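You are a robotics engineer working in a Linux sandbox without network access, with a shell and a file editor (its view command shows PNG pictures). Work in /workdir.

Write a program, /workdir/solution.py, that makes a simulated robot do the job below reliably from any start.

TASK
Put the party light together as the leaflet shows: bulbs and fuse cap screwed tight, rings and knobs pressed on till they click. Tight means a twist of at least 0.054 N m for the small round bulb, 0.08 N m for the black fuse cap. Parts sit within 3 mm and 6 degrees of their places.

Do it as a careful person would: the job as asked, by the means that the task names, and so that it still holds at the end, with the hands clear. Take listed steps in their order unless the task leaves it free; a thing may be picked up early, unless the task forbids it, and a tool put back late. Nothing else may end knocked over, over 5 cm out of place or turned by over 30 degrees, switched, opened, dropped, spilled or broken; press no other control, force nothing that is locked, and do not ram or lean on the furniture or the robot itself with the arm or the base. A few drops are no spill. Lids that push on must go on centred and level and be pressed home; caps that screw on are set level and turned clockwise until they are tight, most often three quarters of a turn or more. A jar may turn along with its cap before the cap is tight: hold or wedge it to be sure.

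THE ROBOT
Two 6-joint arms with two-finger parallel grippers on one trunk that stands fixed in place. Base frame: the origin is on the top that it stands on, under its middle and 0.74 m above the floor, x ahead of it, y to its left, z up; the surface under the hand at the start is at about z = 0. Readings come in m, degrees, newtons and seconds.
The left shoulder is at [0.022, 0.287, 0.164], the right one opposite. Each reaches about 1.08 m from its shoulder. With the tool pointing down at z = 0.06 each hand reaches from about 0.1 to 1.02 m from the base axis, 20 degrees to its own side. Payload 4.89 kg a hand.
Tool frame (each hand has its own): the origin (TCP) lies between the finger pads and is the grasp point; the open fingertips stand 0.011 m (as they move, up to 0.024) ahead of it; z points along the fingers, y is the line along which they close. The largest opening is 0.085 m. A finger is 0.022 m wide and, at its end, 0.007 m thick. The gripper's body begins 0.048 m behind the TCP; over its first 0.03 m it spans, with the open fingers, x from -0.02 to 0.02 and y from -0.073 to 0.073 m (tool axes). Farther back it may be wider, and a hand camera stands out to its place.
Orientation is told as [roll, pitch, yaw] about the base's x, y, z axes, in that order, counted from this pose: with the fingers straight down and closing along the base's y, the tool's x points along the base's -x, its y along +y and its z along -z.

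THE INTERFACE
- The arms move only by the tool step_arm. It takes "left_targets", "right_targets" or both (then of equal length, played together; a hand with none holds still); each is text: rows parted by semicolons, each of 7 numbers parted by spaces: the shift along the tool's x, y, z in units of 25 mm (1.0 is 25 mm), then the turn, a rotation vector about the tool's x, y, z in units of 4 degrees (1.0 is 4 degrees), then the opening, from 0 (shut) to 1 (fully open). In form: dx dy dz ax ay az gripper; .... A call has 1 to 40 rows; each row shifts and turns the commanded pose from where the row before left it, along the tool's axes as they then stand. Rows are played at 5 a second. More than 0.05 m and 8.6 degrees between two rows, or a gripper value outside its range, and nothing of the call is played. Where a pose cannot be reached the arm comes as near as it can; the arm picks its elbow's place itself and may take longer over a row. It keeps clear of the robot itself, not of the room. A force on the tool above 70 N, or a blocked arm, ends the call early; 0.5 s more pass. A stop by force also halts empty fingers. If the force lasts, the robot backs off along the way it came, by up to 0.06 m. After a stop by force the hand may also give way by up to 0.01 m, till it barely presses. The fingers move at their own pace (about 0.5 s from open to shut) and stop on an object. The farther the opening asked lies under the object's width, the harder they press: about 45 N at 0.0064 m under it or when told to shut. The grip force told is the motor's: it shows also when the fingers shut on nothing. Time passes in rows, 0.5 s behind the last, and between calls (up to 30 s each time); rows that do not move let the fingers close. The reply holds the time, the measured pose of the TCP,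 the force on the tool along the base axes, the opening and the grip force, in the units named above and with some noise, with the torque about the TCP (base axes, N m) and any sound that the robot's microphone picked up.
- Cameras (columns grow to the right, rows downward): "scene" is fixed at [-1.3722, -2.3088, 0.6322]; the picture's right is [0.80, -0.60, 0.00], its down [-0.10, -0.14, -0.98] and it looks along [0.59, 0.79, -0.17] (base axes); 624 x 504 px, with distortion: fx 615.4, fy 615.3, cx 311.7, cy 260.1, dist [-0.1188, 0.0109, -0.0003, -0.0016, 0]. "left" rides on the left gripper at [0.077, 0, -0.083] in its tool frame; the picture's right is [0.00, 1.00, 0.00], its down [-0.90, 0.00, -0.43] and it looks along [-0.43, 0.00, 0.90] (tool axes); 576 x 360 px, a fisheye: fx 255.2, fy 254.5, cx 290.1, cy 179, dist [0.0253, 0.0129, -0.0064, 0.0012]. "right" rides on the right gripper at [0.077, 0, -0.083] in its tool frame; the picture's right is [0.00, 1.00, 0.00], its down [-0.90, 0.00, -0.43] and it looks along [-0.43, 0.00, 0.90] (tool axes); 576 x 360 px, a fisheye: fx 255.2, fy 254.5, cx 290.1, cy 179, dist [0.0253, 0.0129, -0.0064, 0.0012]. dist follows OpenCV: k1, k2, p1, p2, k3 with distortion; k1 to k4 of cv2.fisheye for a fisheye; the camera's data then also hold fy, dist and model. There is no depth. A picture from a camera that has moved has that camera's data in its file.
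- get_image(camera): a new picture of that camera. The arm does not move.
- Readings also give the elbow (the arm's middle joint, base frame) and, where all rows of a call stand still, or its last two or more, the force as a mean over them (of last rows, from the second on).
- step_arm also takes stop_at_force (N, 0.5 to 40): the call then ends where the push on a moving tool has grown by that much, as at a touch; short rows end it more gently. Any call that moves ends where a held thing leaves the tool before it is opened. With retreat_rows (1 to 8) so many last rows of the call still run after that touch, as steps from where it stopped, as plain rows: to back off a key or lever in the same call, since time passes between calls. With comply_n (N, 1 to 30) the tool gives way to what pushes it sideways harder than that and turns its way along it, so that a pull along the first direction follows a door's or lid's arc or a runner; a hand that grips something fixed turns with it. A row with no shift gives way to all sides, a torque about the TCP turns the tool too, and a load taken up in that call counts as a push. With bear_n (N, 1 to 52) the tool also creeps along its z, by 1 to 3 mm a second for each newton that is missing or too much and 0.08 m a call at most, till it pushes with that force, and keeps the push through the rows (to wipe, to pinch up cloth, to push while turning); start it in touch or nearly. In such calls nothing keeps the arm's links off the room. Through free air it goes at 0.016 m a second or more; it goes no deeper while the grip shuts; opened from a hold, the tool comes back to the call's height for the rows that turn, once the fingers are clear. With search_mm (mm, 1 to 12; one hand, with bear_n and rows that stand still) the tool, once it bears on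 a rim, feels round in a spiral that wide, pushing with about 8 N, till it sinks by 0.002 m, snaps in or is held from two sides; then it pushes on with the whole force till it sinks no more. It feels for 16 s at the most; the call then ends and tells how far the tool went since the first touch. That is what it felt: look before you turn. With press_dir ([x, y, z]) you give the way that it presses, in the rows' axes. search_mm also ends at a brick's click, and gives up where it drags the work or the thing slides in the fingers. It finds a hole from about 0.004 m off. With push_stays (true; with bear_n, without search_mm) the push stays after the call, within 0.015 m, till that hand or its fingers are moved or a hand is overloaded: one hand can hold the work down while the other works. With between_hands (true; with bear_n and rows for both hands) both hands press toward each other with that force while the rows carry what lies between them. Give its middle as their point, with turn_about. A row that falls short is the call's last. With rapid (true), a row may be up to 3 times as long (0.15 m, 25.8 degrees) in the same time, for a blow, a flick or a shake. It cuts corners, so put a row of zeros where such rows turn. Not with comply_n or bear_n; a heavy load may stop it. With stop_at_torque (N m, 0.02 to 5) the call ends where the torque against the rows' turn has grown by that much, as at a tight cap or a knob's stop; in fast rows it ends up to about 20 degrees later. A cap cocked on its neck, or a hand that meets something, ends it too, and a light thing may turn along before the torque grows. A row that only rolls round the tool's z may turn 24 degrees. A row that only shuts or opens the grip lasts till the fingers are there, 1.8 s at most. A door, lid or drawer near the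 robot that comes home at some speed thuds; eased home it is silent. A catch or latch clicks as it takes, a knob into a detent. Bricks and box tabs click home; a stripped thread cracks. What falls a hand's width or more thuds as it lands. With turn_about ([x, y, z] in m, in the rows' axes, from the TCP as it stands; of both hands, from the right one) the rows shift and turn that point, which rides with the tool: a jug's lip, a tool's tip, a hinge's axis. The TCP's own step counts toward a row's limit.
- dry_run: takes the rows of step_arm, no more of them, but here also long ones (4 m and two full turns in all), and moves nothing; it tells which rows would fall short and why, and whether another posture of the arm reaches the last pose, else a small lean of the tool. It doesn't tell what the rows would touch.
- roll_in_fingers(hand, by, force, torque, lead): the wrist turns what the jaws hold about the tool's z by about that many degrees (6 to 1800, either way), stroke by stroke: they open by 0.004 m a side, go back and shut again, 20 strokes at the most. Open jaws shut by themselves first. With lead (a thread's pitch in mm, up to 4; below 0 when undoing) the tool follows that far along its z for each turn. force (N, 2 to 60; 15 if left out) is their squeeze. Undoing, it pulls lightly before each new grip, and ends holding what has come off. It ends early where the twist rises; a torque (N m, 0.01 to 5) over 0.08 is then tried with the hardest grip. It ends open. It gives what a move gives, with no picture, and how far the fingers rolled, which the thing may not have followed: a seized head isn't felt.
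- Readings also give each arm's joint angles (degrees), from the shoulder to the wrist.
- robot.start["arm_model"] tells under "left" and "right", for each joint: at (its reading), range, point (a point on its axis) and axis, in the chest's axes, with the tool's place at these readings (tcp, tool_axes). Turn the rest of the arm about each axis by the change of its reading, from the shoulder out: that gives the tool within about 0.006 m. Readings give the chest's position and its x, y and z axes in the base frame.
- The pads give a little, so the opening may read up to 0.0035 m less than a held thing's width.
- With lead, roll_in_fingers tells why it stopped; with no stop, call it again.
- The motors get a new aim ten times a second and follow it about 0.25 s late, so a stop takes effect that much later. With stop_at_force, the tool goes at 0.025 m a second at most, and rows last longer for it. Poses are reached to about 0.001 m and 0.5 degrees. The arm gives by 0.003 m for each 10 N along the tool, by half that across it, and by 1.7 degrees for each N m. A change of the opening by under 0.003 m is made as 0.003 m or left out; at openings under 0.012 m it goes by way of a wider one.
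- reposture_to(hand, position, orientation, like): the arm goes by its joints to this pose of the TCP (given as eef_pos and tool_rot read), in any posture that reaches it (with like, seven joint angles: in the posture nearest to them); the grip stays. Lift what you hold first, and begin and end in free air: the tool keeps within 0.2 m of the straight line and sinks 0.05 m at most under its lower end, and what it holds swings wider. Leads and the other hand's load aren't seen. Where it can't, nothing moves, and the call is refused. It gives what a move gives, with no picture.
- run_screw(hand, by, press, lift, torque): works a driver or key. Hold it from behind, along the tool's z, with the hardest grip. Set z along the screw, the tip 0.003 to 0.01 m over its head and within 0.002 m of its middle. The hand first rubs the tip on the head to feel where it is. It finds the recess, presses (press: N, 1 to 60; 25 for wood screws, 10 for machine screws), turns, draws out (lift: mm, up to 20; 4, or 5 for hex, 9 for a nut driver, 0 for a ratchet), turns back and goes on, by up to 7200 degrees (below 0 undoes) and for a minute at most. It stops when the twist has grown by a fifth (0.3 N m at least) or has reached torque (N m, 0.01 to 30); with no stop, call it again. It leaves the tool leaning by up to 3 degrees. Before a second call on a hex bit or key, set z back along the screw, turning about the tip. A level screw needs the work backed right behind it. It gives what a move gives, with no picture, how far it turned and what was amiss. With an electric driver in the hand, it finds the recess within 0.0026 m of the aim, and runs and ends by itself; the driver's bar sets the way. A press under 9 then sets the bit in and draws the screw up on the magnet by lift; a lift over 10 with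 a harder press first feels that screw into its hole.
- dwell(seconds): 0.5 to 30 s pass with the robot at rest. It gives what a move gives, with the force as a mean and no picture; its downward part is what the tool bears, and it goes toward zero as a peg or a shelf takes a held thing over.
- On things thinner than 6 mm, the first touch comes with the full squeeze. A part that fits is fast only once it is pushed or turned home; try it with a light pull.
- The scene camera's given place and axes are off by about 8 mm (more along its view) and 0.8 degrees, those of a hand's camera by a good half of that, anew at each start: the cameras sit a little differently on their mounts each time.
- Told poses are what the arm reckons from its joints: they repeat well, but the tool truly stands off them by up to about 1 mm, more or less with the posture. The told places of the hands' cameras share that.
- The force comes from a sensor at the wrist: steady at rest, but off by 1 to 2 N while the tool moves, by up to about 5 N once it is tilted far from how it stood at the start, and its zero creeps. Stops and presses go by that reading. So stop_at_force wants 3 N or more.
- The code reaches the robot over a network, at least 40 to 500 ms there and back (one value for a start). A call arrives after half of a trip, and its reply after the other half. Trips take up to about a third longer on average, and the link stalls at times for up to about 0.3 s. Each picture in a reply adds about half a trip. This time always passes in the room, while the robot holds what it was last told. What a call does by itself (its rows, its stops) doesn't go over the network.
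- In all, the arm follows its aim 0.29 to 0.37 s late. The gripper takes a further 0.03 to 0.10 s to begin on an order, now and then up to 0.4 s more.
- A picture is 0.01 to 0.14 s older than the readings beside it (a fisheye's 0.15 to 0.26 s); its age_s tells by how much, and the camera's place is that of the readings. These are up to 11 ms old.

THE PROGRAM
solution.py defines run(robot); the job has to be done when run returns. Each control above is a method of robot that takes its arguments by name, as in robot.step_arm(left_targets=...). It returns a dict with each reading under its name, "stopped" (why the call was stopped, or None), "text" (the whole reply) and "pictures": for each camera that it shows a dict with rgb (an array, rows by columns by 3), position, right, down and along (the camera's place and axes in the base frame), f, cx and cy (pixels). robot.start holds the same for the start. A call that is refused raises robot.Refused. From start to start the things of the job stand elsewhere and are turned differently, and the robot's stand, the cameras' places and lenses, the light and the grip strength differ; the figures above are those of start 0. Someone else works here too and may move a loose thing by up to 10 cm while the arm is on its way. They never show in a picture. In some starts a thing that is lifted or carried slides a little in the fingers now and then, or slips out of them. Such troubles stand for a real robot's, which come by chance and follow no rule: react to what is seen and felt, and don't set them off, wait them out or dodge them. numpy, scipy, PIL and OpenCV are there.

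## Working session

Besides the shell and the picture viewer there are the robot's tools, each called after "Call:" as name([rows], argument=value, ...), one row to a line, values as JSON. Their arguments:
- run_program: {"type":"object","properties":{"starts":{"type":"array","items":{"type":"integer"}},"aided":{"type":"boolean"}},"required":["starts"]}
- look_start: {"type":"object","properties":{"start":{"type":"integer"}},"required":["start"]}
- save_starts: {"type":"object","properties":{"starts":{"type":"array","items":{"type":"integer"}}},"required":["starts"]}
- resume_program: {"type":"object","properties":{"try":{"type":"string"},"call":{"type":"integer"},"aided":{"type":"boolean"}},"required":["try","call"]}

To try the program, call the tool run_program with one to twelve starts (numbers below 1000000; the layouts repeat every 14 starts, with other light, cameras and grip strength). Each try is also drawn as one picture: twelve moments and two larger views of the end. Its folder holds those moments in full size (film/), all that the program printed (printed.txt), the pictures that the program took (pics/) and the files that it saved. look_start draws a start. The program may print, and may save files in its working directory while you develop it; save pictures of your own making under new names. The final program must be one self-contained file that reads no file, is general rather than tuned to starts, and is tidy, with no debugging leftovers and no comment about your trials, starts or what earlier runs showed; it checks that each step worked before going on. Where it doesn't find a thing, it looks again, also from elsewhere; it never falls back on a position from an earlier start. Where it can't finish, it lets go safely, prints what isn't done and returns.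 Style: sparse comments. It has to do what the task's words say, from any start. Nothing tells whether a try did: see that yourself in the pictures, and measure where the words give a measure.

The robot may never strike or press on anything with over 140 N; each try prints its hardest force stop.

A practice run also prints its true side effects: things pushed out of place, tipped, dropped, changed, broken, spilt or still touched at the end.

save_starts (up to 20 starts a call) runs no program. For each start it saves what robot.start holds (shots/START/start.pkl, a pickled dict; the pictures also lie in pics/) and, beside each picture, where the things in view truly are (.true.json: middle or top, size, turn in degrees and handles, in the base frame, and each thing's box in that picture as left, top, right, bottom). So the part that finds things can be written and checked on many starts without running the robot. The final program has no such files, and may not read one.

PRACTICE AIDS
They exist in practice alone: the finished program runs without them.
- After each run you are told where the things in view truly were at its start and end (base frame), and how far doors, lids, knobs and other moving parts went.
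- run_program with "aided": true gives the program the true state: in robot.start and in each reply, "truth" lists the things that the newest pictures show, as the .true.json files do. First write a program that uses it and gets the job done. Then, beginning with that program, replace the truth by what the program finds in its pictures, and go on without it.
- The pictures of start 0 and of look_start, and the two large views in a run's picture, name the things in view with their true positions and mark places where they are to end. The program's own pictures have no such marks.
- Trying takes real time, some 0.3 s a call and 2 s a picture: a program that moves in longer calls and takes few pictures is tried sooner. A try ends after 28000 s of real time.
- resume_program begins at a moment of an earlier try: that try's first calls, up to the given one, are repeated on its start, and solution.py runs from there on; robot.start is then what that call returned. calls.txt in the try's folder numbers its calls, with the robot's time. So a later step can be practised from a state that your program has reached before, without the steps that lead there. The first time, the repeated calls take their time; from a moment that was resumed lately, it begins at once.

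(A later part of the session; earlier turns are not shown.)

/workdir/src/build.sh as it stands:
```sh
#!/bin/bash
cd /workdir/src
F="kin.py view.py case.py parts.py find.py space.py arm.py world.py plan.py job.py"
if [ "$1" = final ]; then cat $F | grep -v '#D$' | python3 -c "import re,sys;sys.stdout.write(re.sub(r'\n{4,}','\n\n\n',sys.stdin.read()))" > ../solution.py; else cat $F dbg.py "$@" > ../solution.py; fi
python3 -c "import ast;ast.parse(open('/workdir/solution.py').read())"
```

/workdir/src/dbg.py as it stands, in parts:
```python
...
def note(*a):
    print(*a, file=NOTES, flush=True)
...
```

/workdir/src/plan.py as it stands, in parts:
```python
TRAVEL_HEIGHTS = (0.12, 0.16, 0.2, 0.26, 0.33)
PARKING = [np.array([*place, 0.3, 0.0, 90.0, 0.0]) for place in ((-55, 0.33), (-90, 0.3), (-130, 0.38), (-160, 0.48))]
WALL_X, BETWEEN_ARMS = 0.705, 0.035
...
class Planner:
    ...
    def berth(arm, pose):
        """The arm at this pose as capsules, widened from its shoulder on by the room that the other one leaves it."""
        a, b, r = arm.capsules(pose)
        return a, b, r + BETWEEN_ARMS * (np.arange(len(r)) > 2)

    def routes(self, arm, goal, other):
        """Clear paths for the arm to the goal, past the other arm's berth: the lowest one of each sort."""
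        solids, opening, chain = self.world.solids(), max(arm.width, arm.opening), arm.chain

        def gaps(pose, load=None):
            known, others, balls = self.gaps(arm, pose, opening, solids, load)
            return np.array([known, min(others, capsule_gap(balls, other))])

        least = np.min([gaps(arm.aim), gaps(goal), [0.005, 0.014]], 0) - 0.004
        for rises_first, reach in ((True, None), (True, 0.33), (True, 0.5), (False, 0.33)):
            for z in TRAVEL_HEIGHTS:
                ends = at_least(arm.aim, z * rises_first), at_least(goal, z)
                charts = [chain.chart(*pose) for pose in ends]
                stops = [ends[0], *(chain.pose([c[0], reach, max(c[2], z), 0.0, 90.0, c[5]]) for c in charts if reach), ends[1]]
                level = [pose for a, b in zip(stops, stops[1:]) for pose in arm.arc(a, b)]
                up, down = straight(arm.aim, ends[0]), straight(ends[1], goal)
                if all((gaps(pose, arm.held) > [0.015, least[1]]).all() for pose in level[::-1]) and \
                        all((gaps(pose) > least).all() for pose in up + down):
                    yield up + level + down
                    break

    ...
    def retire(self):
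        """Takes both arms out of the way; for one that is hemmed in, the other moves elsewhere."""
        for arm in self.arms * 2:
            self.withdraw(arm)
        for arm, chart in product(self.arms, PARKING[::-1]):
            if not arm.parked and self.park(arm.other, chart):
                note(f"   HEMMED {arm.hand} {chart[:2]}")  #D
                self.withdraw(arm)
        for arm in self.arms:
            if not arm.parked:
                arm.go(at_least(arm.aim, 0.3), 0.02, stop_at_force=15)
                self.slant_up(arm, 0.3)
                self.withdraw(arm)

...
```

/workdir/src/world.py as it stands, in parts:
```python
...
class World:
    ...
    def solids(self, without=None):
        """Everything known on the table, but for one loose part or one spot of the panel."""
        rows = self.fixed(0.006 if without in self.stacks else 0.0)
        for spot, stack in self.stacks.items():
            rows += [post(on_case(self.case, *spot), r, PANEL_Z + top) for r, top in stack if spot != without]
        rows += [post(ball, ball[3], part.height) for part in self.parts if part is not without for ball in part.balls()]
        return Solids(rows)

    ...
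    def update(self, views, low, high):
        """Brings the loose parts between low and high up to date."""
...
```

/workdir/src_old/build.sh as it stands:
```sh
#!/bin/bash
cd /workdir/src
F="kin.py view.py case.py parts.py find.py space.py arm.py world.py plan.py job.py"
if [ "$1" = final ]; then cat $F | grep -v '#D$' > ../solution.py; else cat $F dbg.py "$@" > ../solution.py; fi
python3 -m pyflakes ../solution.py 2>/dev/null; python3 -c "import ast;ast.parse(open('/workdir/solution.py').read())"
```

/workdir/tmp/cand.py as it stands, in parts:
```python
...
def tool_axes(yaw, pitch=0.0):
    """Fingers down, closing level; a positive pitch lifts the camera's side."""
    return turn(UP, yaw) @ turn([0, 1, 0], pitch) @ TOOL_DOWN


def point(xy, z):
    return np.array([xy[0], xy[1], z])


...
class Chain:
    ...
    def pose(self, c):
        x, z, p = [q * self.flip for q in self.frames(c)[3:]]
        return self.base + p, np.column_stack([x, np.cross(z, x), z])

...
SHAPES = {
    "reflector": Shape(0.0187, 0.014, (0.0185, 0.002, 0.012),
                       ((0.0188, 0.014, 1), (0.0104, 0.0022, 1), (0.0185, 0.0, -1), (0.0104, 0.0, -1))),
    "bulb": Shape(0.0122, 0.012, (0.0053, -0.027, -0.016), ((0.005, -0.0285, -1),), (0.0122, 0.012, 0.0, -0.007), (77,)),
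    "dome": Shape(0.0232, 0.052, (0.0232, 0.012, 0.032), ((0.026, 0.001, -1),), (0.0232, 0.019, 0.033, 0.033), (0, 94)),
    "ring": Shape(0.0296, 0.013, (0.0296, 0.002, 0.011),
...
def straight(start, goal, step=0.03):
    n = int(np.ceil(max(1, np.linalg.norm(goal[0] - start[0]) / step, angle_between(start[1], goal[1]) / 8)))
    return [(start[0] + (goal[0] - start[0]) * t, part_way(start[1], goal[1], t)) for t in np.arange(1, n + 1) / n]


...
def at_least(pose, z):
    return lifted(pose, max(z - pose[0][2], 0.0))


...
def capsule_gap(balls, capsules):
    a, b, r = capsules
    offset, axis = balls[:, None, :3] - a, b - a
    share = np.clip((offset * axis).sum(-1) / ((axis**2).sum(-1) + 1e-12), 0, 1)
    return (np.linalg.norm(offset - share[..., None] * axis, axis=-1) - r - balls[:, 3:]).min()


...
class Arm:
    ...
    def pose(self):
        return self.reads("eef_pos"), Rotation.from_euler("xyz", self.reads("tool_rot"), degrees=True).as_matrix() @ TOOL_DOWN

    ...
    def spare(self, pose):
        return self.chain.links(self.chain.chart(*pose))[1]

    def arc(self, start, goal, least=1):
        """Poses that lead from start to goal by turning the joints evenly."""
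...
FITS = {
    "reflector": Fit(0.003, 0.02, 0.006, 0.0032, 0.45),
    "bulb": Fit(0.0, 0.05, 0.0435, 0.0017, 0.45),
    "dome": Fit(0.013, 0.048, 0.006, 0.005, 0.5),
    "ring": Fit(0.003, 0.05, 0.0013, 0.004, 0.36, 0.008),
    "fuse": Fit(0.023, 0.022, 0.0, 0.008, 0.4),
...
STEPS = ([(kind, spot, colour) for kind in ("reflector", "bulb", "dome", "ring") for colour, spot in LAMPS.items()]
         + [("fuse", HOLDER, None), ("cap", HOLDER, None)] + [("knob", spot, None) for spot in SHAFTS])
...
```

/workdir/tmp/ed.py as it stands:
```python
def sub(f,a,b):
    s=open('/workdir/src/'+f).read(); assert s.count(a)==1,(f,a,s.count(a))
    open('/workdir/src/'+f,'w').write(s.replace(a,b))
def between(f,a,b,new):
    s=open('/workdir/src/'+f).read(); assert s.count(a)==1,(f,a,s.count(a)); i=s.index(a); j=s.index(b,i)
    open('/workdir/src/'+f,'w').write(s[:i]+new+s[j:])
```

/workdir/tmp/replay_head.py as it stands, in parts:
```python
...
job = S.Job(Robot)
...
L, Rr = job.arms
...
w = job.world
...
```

```bash
cd /workdir; d=$(ls -d runs/*_start236 | tail -1); sed -n 1,70p $d/notes.txt | sed -E 's/row [0-9]+(, [0-9]+)+/rows/' | cut -c1-230 | awk '{k=substr($0,1,14) substr($0,95,200)} k!=p{print} {p=k}' | head -24
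python3 - <<'EOF'
s=open('/workdir/tmp/replay_head.py').read()
open('/workdir/tmp/replay_rt.py','w').write(s+'''
np.set_printoptions(suppress=True, linewidth=200, precision=3)
w.parts = [p for p in w.parts if p.kind not in ('reflector', 'bulb') and p.colour != 'red']
for kind, spot, colour in S.STEPS[:9]:
    w.stacks[spot].append((S.SHAPES[kind].radius, S.FITS[kind].rest + S.SHAPES[kind].top))
P = job.planner
L.aim = L.chain.pose(np.array([74.256, 0.708, 0.119, -14.351, 85.95, -15.434]))
Rr.aim = Rr.chain.pose(S.PARKING[3])
other = P.berth(Rr, Rr.aim); solids = w.solids()
def gaps(pose):
    k, o, b = P.gaps(L, pose, 0.085, solids)
    return np.array([k, o, S.capsule_gap(b, other), S.capsule_gap(b, P.pillars[L]), L.spare(pose)])
print('here', gaps(L.aim))
for chart in S.PARKING:
    goal = L.chain.pose(chart)
    print(chart[:2], 'goal', gaps(goal), 'routes', len(list(P.routes(L, goal, other))))
goal = L.chain.pose(S.PARKING[1])
for rises_first, reach in ((True, None), (True, 0.33), (True, 0.5), (False, 0.33)):
    for z in S.TRAVEL_HEIGHTS:
        ends = S.at_least(L.aim, z * rises_first), S.at_least(goal, z)
        charts = [L.chain.chart(*pose) for pose in ends]
        stops = [ends[0], *(L.chain.pose([c[0], reach, max(c[2], z), 0.0, 90.0, c[5]]) for c in charts if reach), ends[1]]
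        level = [pose for a, b in zip(stops, stops[1:]) for pose in L.arc(a, b)]
        G = np.array([gaps(p) for p in level])
        print(rises_first, reach, z, G.min(0), G.argmin(0), len(G), 'up', np.array([gaps(p) for p in S.straight(L.aim, ends[0])]).min(0))
''')
EOF
python3 tmp/replay_rt.py 049_start236 cand
```

```text
   APART yellow dome [0.467 0.207 0.   ]
   dry left [-55.     0.33   0.3   -0.    90.     0.  ] [-89.9   0.3   0.3  -0.4  90.   -0. ] left hand would fall short: rows (row 10: the arm would meet the robot's body; short by 0.025 m and 1.0 degrees; another posture of the 
   dry left [-90.    0.3   0.3  -0.   90.   -0. ] [-89.9   0.3   0.3  -0.4  90.   -0. ] left hand would fall short: rows (row 10: the arm would meet the robot's body; short by 0.025 m and 1.0 degrees; another posture of the arm re
   dry left [-130.      0.38    0.3    -0.     90.      0.  ] [-89.9   0.3   0.3  -0.4  90.   -0. ] left hand would fall short: rows (row 9: the arm would meet the robot's body; short by 0.064 m and 2.0 degrees; another posture of
   dry left [-160.      0.48    0.3    -0.     90.     -0.  ] [-89.9   0.3   0.3  -0.4  90.   -0. ] left hand would fall short: rows (row 8: the arm would meet the robot's body; short by 0.064 m and 2.0 degrees; another posture of
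   dry left [-55.     0.33   0.3   -0.    90.     0.  ] [-89.9   0.3   0.3  -0.4  90.   -0. ] left hand would fall short: rows (row 10: the arm would meet the robot's body; short by 0.025 m and 1.0 degrees; another posture of the 
   dry left [-90.    0.3   0.3  -0.   90.   -0. ] [-89.9   0.3   0.3  -0.4  90.   -0. ] left hand would fall short: rows (row 10: the arm would meet the robot's body; short by 0.025 m and 1.0 degrees; another posture of the arm re
   dry left [-130.      0.38    0.3    -0.     90.      0.  ] [-89.9   0.3   0.3  -0.4  90.   -0. ] left hand would fall short: rows (row 9: the arm would meet the robot's body; short by 0.064 m and 2.0 degrees; another posture of
   dry left [-160.      0.48    0.3    -0.     90.     -0.  ] [-89.9   0.3   0.3  -0.4  90.   -0. ] left hand would fall short: rows (row 8: the arm would meet the robot's body; short by 0.064 m and 2.0 degrees; another posture of
   HEMMED left [-160.      0.48]
   dry left [-55.     0.33   0.3   -0.    90.     0.  ] [-90.08   0.3    0.3    0.2   90.    -0.08] left hand would fall short: rows (row 10: the arm would meet the robot's body; short by 0.025 m and 1.0 degrees; another posture o
   dry left [-90.    0.3   0.3  -0.   90.   -0. ] [-90.08   0.3    0.3    0.2   90.    -0.08] left hand would fall short: rows (row 10: the arm would meet the robot's body; short by 0.025 m and 1.0 degrees; another posture of the 
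   dry left [-130.      0.38    0.3    -0.     90.      0.  ] [-90.08   0.3    0.3    0.2   90.    -0.08] left hand would fall short: rows (row 9: the arm would meet the robot's body; short by 0.064 m and 2.0 degrees; another post
   dry left [-160.      0.48    0.3    -0.     90.     -0.  ] [-90.08   0.3    0.3    0.2   90.    -0.08] left hand would fall short: rows (row 8: the arm would meet the robot's body; short by 0.064 m and 2.0 degrees; another post
   dry right [-55.     0.33   0.3   -0.    90.     0.  ] [ 74.26   0.71   0.12 -14.35  85.95 -15.43] right hand would fall short: rows (row 3: the arm would meet the other arm; short by 0.022 m and 4.0 degrees; no clear posture re
   dry right [-55.     0.33   0.3   -0.    90.     0.  ] [ 74.26   0.71   0.12 -14.35  85.95 -15.43] right hand would fall short: rows (row 4: the arm would meet the other arm; short by 0.017 m and 3.0 degrees; no clear posture re
   dry right [-55.     0.33   0.3   -0.    90.     0.  ] [ 74.26   0.71   0.12 -14.35  85.95 -15.43] right hand would fall short: rows (row 10: the arm would meet the other arm; short by 0.027 m and 3.0 degrees; no clear posture r
   dry right [-55.     0.33   0.3   -0.    90.     0.  ] [ 74.26   0.71   0.12 -14.35  85.95 -15.43] right hand would fall short: rows (row 4: the arm would meet the other arm; short by 0.017 m and 3.0 degrees; no clear posture re
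   [4 step] left hand out of reach, approached as far as the arm can: row 3 (row 3: the arm would meet the other arm; short by 0.011 m and 0.0 degrees)
   dry left [ 70.61   0.58   0.3  -14.07  85.05 -18.98] [-90.08   0.3    0.3    0.2   90.    -0.08] left hand would fall short: rows (row 1: the arm would meet the other arm; short by 0.014 m and 0.0 degrees; no clear posture reac
   dry left [ 72.84   0.65   0.3  -14.25  85.6  -16.81] [-90.08   0.3    0.3    0.2   90.    -0.08] left hand would fall short: rows (row 1: the arm would meet the other arm; short by 0.015 m and 0.0 degrees; no clear posture reac
   dry left [ 63.01   0.66   0.3  -13.32  83.25 -26.41] [-90.08   0.3    0.3    0.2   90.    -0.08] left hand would fall short: rows (row 1: the arm would meet the other arm; short by 0.014 m and 0.0 degrees; no clear posture reac
   dry left [ 75.59   0.66   0.3  -14.44  86.28 -14.13] [-90.08   0.3    0.3    0.2   90.    -0.08] left hand would fall short: rows (row 1: the arm would meet the other arm; short by 0.015 m and 0.0 degrees; no clear posture reac
   dry left [ 85.09   0.71   0.3  -14.84  88.69  -4.94] [-90.08   0.3    0.3    0.2   90.    -0.08] left hand would fall short: rows (row 1: the arm would meet the other arm; short by 0.013 m and 0.0 degrees; no clear posture reac
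here [ 0.1    0.045  0.045  0.045 60.95 ]
[-55.     0.33] goal [ 0.09   0.094  0.496  0.198 43.438] routes 0
[-90.    0.3] goal [ 0.076  0.099  0.521  0.216 40.974] routes 0
[-130.      0.38] goal [ 0.052  0.099  0.648  0.338 35.   ] routes 0
[-160.      0.48] goal [0.063 0.099 0.715 0.338 5.   ] routes 0
True None 0.12 [ 0.069 -0.044  0.059  0.059 40.897] [ 6 18  0  0 48] 52 up [ 0.101  0.045  0.045  0.045 60.95 ]
True None 0.16 [ 0.076 -0.044  0.06   0.06  40.974] [50 18  0  0 50] 51 up [ 0.111  0.045  0.045  0.045 60.95 ]
True None 0.2 [ 0.076 -0.039  0.06   0.06  40.974] [50 17  0  0 50] 51 up [ 0.111  0.045  0.045  0.045 60.95 ]
True None 0.26 [ 0.076 -0.019  0.079  0.079 40.974] [50 15  0  0 50] 51 up [ 0.111  0.045  0.045  0.045 60.95 ]
True None 0.33 [ 0.076 -0.006  0.083  0.123 45.441] [50 16  0  0 50] 51 up [ 0.111  0.045  0.045  0.045 52.666]
True 0.33 0.12 [ 0.041 -0.043  0.081 -0.043 21.377] [16  7  0  7  9] 37 up [ 0.101  0.045  0.045  0.045 60.95 ]
True 0.33 0.16 [ 0.07  -0.036  0.082 -0.036 25.584] [16  7  0  7  9] 37 up [ 0.111  0.045  0.045  0.045 60.95 ]
True 0.33 0.2 [ 0.076 -0.034  0.082 -0.034 30.225] [35  7  0  7  9] 37 up [ 0.111  0.045  0.045  0.045 60.95 ]
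True 0.33 0.26 [ 0.076 -0.019  0.098 -0.019 37.892] [35  7  0  7  9] 37 up [ 0.111  0.045  0.045  0.045 60.95 ]
True 0.33 0.33 [ 0.076 -0.001  0.093 -0.001 45.441] [35  7  0  7 36] 37 up [ 0.111  0.045  0.045  0.045 52.666]
True 0.5 0.12 [ 0.024 -0.044  0.077  0.029 40.974] [11 20  0  5 49] 50 up [ 0.101  0.045  0.045  0.045 60.95 ]
True 0.5 0.16 [ 0.057 -0.044  0.079  0.04  40.974] [11 20  0  5 49] 50 up [ 0.111  0.045  0.045  0.045 60.95 ]
True 0.5 0.2 [ 0.076 -0.035  0.079  0.051 40.974] [43 20  0  5 49] 50 up [ 0.111  0.045  0.045  0.045 60.95 ]
True 0.5 0.26 [ 0.076 -0.019  0.095  0.066 40.974] [43 19  0  5 49] 50 up [ 0.111  0.045  0.045  0.045 60.95 ]
True 0.5 0.33 [ 0.076 -0.005  0.086  0.077 45.441] [43 19  0  5 49] 50 up [ 0.111  0.045  0.045  0.045 52.666]
False 0.33 0.12 [ 0.041 -0.043  0.081 -0.043 21.377] [16  7  0  7  9] 37 up [ 0.1    0.045  0.045  0.045 60.95 ]
False 0.33 0.16 [ 0.07  -0.036  0.081 -0.036 25.584] [16  7  0  7  9] 37 up [ 0.1    0.045  0.045  0.045 60.95 ]
False 0.33 0.2 [ 0.076 -0.037  0.082 -0.037 30.225] [35  7  0  7  9] 37 up [ 0.1    0.045  0.045  0.045 60.95 ]
False 0.33 0.26 [ 0.076 -0.028  0.078 -0.028 37.892] [36  8  0  8 10] 38 up [ 0.1    0.045  0.045  0.045 60.95 ]
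False 0.33 0.33 [ 0.076 -0.013  0.078 -0.013 45.441] [36  8  0  8 37] 38 up [ 0.1    0.045  0.045  0.045 60.95 ]
```

```bash
cd /workdir; python3 - <<'EOF'
s=open('/workdir/tmp/replay_head.py').read()
open('/workdir/tmp/replay_rt.py','w').write(s+'''
from collections import Counter
np.set_printoptions(suppress=True, linewidth=200, precision=3)
for kind, spot, colour in S.STEPS[:12]:
    w.stacks[spot].append((S.SHAPES[kind].radius, S.FITS[kind].rest + S.SHAPES[kind].top))
P = job.planner; solids = w.solids()
def has(arm, goal, other, rises_first, reaches):
    chain = arm.chain
    def gaps(pose):
        k, o, b = P.gaps(arm, pose, 0.085, solids)
        return np.array([k, min(o, S.capsule_gap(b, other))])
    least = np.min([gaps(arm.aim), gaps(goal), [0.005, 0.014]], 0) - 0.004
    for z in S.TRAVEL_HEIGHTS:
        ends = S.at_least(arm.aim, z * rises_first), S.at_least(goal, z)
        charts = [chain.chart(*pose) for pose in ends]
        stops = [ends[0], *(chain.pose([c[0], r, max(c[2], z), 0.0, 90.0, c[5]]) for c, r in zip(charts, reaches)), ends[1]]
        level = [pose for a, b in zip(stops, stops[1:]) for pose in arm.arc(a, b)]
        up, down = S.straight(arm.aim, ends[0]), S.straight(ends[1], goal)
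        if all((gaps(p) > [0.015, least[1]]).all() for p in level) and all((gaps(p) > least).all() for p in up + down):
            return True
    return False
OLD = [(True, ()), (True, (0.33, 0.33)), (True, (0.5, 0.5)), (False, (0.33, 0.33))]
NEW = {'42': (True, (0.42, 0.42)), '50-33': (True, (0.5, 0.33)), '60-33': (True, (0.6, 0.33)), 'f42': (False, (0.42, 0.42)), 'f50-33': (False, (0.5, 0.33))}
rng = np.random.default_rng(0); tally = Counter(); poses = [(L, L.chain.pose(np.array([74.256, 0.708, 0.119, -14.351, 85.95, -15.434])))]
while len(poses) < 260:
    arm = job.arms[rng.integers(2)]; xy = rng.uniform([0, -0.6], [0.55, 0.7]); R = S.tool_axes(rng.choice(S.YAWS), rng.choice([-15, 0, 25, 40]))
    pose = (S.point(xy, 0) - 0.125 * R[:, 2], R)
    arm.other.aim = arm.other.chain.pose(S.PARKING[3])
    k, o, b = P.gaps(arm, pose, 0.085, solids)
    if min(k, o) > 0.002 and S.capsule_gap(b, P.berth(arm.other, arm.other.aim)) > 0.005: poses.append((arm, pose))
for arm, pose in poses:
    arm.aim = pose; arm.other.aim = arm.other.chain.pose(S.PARKING[3]); other = P.berth(arm.other, arm.other.aim)
    goals = [arm.chain.pose(c) for c in S.PARKING]
    if any(has(arm, g, other, *f) for g in goals for f in OLD): tally['old'] += 1; continue
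    ok = [n for n, f in NEW.items() if any(has(arm, g, other, *f) for g in goals)]
    print(arm.hand, np.round(pose[0], 2), np.round(arm.chain.chart(*pose), 2), ok, flush=True)
    tally.update(ok + ['stuck'])
print(run, tally)
''')
EOF
export OMP_NUM_THREADS=1 OPENBLAS_NUM_THREADS=1; (timeout 560 python3 tmp/replay_rt.py 049_start236 cand > tmp/rt1.txt 2>&1 & timeout 560 python3 tmp/replay_rt.py 049_start244 cand > tmp/rt2.txt 2>&1; wait); tail -25 tmp/rt1.txt; tail -25 tmp/rt2.txt
```

```text
left [ 0.11 -0.3   0.12] [ 74.26   0.71   0.12 -14.35  85.95 -15.43] ['50-33', 'f50-33']
right [0.   0.35 0.12] [ 85.3    0.77   0.12 -14.77  92.65   9.96] ['60-33']
right [0.04 0.29 0.11] [ 72.85   0.67   0.11 -12.29  68.06 120.25] ['42', '50-33', '60-33', 'f42', 'f50-33']
left [ 0.24 -0.31  0.1 ] [  74.17    0.75    0.1   -31.04  116.61 -143.34] []
left [ 0.08 -0.14  0.12] [ 76.91   0.55   0.12  13.3   97.   152.72] []
right [-0.02  0.27  0.1 ] [ 96.28   0.69   0.1   26.41 121.21 -46.22] []
left [-0.03 -0.29  0.11] [  93.73    0.71    0.11  -11.66  112.27 -118.57] []
left [-0.   -0.3   0.12] [ 87.56   0.71   0.12 -11.16 100.08  41.57] []
049_start236 Counter({'old': 252, 'stuck': 8, '50-33': 2, 'f50-33': 2, '60-33': 2, '42': 1, 'f42': 1})
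left [ 0.11 -0.3   0.12] [ 74.26   0.71   0.12 -14.35  85.95 -15.43] ['50-33', '60-33', 'f50-33']
left [ 0.24 -0.31  0.1 ] [  74.17    0.75    0.1   -31.04  116.61 -143.34] ['50-33', 'f50-33']
left [ 0.08 -0.14  0.12] [ 76.91   0.55   0.12  13.3   97.   152.72] ['50-33', 'f50-33']
left [-0.03 -0.29  0.11] [  93.73    0.71    0.11  -11.66  112.27 -118.57] []
049_start244 Counter({'old': 256, 'stuck': 4, '50-33': 3, 'f50-33': 3, '60-33': 1})
```

```bash
cd /workdir/src; PYTHONPATH=../tmp python3 - <<'EOF'
from ed import sub
sub('plan.py', '''        for rises_first, reach in ((True, None), (True, 0.33), (True, 0.5), (False, 0.33)):
''', '''        for rises_first, reaches in ROUTES:
''')
sub('plan.py', '''                stops = [ends[0], *(chain.pose([c[0], reach, max(c[2], z), 0.0, 90.0, c[5]]) for c in charts if reach), ends[1]]
''', '''                drawn_in = [chain.pose([c[0], reach, max(c[2], z), 0.0, 90.0, c[5]]) for c, reach in zip(charts, reaches)]
                stops = [ends[0], *drawn_in, ends[1]]
''')
sub('plan.py', '''PARKING = [''', '''# Sorts of route: whether the hand rises first, and how far the arm reaches out as its swing begins and ends.
ROUTES = ((True, ()), (True, (0.33, 0.33)), (True, (0.5, 0.5)), (False, (0.33, 0.33)), (True, (0.5, 0.33)))
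PARKING = [''')
sub('plan.py', 'product(self.arms, PARKING[::-1])', 'product(self.arms, PARKING[2:])')
sub('plan.py', 'the other moves elsewhere.', 'the other moves farther back.')
EOF
./build.sh x11.py
```

```text
(no output)
```

Call:
resume_program(try="049_start236", call=722)

```text
start 236: the program ran to its end; ended at 1514 s after 28 calls; force stops 0; side effects: none; picture: runs/054_start236/film.png
truly, at the start (base frame, m): party light case middle [0.296, 0.047, 0.039], turned -91.0 degrees; lamp reflector middle [0.339, 0.361, 0.007], turned 163.0 degrees; red lamp dome middle [0.273, 0.451, 0.026], turned -89.0 degrees; lamp reflector middle [0.085, 0.304, 0.007], turned -158.0 degrees; yellow lamp dome middle [0.468, 0.208, 0.026], turned -92.0 degrees; lamp reflector middle [0.193, 0.397, 0.007], turned 155.0 degrees; green lamp dome middle [0.174, 0.52, 0.026], turned 137.0 degrees; lamp reflector middle [0.154, 0.09, 0.007], turned -84.0 degrees; blue lamp dome middle [0.431, 0.468, 0.026], turned 11.0 degrees; cartridge fuse middle [0.223, -0.395, 0.021], turned -91.0 degrees; small round bulb middle [0.452, -0.008, 0.01], turned 88.0 degrees; chrome dome ring middle [0.361, -0.25, 0.007], turned -17.0 degrees; small round bulb middle [0.53, -0.326, 0.01], turned 5.0 degrees; chrome dome ring middle [0.448, -0.512, 0.007], turned -101.0 degrees; small round bulb middle [0.118, 0.026, 0.01], turned 14.0 degrees; chrome dome ring middle [0.496, -0.234, 0.007], turned 139.0 degrees
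truly, at the end (base frame, m): party light case middle [0.296, 0.047, 0.039], turned -91.0 degrees; lamp reflector middle [0.322, 0.002, 0.071], turned 88.0 degrees; red lamp dome middle [0.327, 0.177, 0.09], turned -74.0 degrees; yellow lamp dome middle [0.326, 0.091, 0.09], turned -61.0 degrees; lamp reflector middle [0.32, -0.086, 0.071], turned -9.0 degrees; blue lamp dome middle [0.431, 0.468, 0.026], turned 11.0 degrees; cartridge fuse middle [0.223, -0.395, 0.021], turned -91.0 degrees; small round bulb middle [0.322, 0.002, 0.085], turned 79.0 degrees; chrome dome ring middle [0.361, -0.25, 0.007], turned -17.0 degrees; small round bulb middle [0.319, -0.086, 0.085], turned 48.0 degrees; chrome dome ring middle [0.448, -0.512, 0.007], turned -101.0 degrees; chrome dome ring middle [0.496, -0.234, 0.007], turned 139.0 degrees; chrome dome ring middle [0.411, -0.334, 0.007], turned 179.0 degrees; cream control knob middle [0.15, -0.2, 0.009], turned -27.0 degrees; cream control knob middle [0.426, -0.055, 0.009], turned 125.0 degrees; black fuse cap middle [0.321, -0.428, 0.012], turned 2.0 degrees
parked True True calls 1
```

```bash
cd /workdir; cp tmp/final3.py solution.py; d=$(ls -d runs/*_start236 | tail -1); grep -v "^   dry" $d/notes.txt | cut -c1-160 | head -8; grep -c "^   dry" $d/notes.txt
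```

```text
   APART yellow dome [0.467 0.207 0.   ]
take yellow dome [0.468 0.208 0.   ] left (-15, -15)
   pic 0 take
   glance [(array([0.1, 0.5]), np.float64(0.82))]
   pic 1 take
   confirm [0.  0.2] 0.0 0.77 0.71
   grip 0.0455 16.9
   pic 2 sight
1
```

```bash
cd /workdir/src; ./build.sh final; cd ..; cp solution.py tmp/final4.py; diff tmp/final3.py solution.py; grep -c "note(\|#D\|open(\|truth" solution.py; awk '{ if (length($0) > m) m = length($0) } END { print m, NR }' solution.py
```

```text
575c575
< LIKELY, SURE = 0.25, 0.42
---
> LIKELY, SURE, CERTAIN = 0.25, 0.42, 0.6
1041c1041
< TALL = 0.11
---
> TALL, FRINGE = 0.11, 0.025
1133a1134,1140
>     def set_apart(self, parts, views):
>         """A part close to a big thing seems to be of a piece with it; this frees those that are beyond doubt."""
>         depth = ndimage.distance_transform_edt(self.clutter) * VOXEL
>         for part in parts:
>             if 0 < at_voxels(depth, part.balls()[:, :3]).max() < FRINGE and appraise(part, views).score > CERTAIN:
>                 self.clutter[np.linalg.norm(FLOOR_PLAN[..., :2] - part.middle[:2], axis=-1) < 0.03] = 0.0
> 
1143c1150,1152
<         fresh = [part for part in guesses(views, low, high) if not self.is_taken(part.balls())]
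---
>         fresh = list(guesses(views, low, high))
>         self.set_apart(fresh, views)
>         fresh = [part for part in fresh if not self.is_taken(part.balls())]
1174a1184,1185
> # Sorts of route: whether the hand rises first, and how far the arm reaches out as its swing begins and ends.
> ROUTES = ((True, ()), (True, (0.33, 0.33)), (True, (0.5, 0.5)), (False, (0.33, 0.33)), (True, (0.5, 0.33)))
1228c1239
<         for rises_first, reach in ((True, None), (True, 0.33), (True, 0.5), (False, 0.33)):
---
>         for rises_first, reaches in ROUTES:
1232c1243,1244
<                 stops = [ends[0], *(chain.pose([c[0], reach, max(c[2], z), 0.0, 90.0, c[5]]) for c in charts if reach), ends[1]]
---
>                 drawn_in = [chain.pose([c[0], reach, max(c[2], z), 0.0, 90.0, c[5]]) for c, reach in zip(charts, reaches)]
>                 stops = [ends[0], *drawn_in, ends[1]]
1294a1307,1309
>     def withdraw(self, arm):
>         return arm.parked or any(self.park(arm, chart) for chart in PARKING)
> 
1296,1298c1311,1318
<         """Takes both arms out of the way."""
<         for raised, arm in product((False, False, True), self.arms):
<             if raised and not arm.parked:
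---
>         """Takes both arms out of the way; for one that is hemmed in, the other moves farther back."""
>         for arm in self.arms * 2:
>             self.withdraw(arm)
>         for arm, chart in product(self.arms, PARKING[2:]):
>             if not arm.parked and self.park(arm.other, chart):
>                 self.withdraw(arm)
>         for arm in self.arms:
>             if not arm.parked:
1301,1302c1321
<             if not arm.parked:
<                 any(self.park(arm, chart) for chart in PARKING)
---
>                 self.withdraw(arm)
0
128 1904
```

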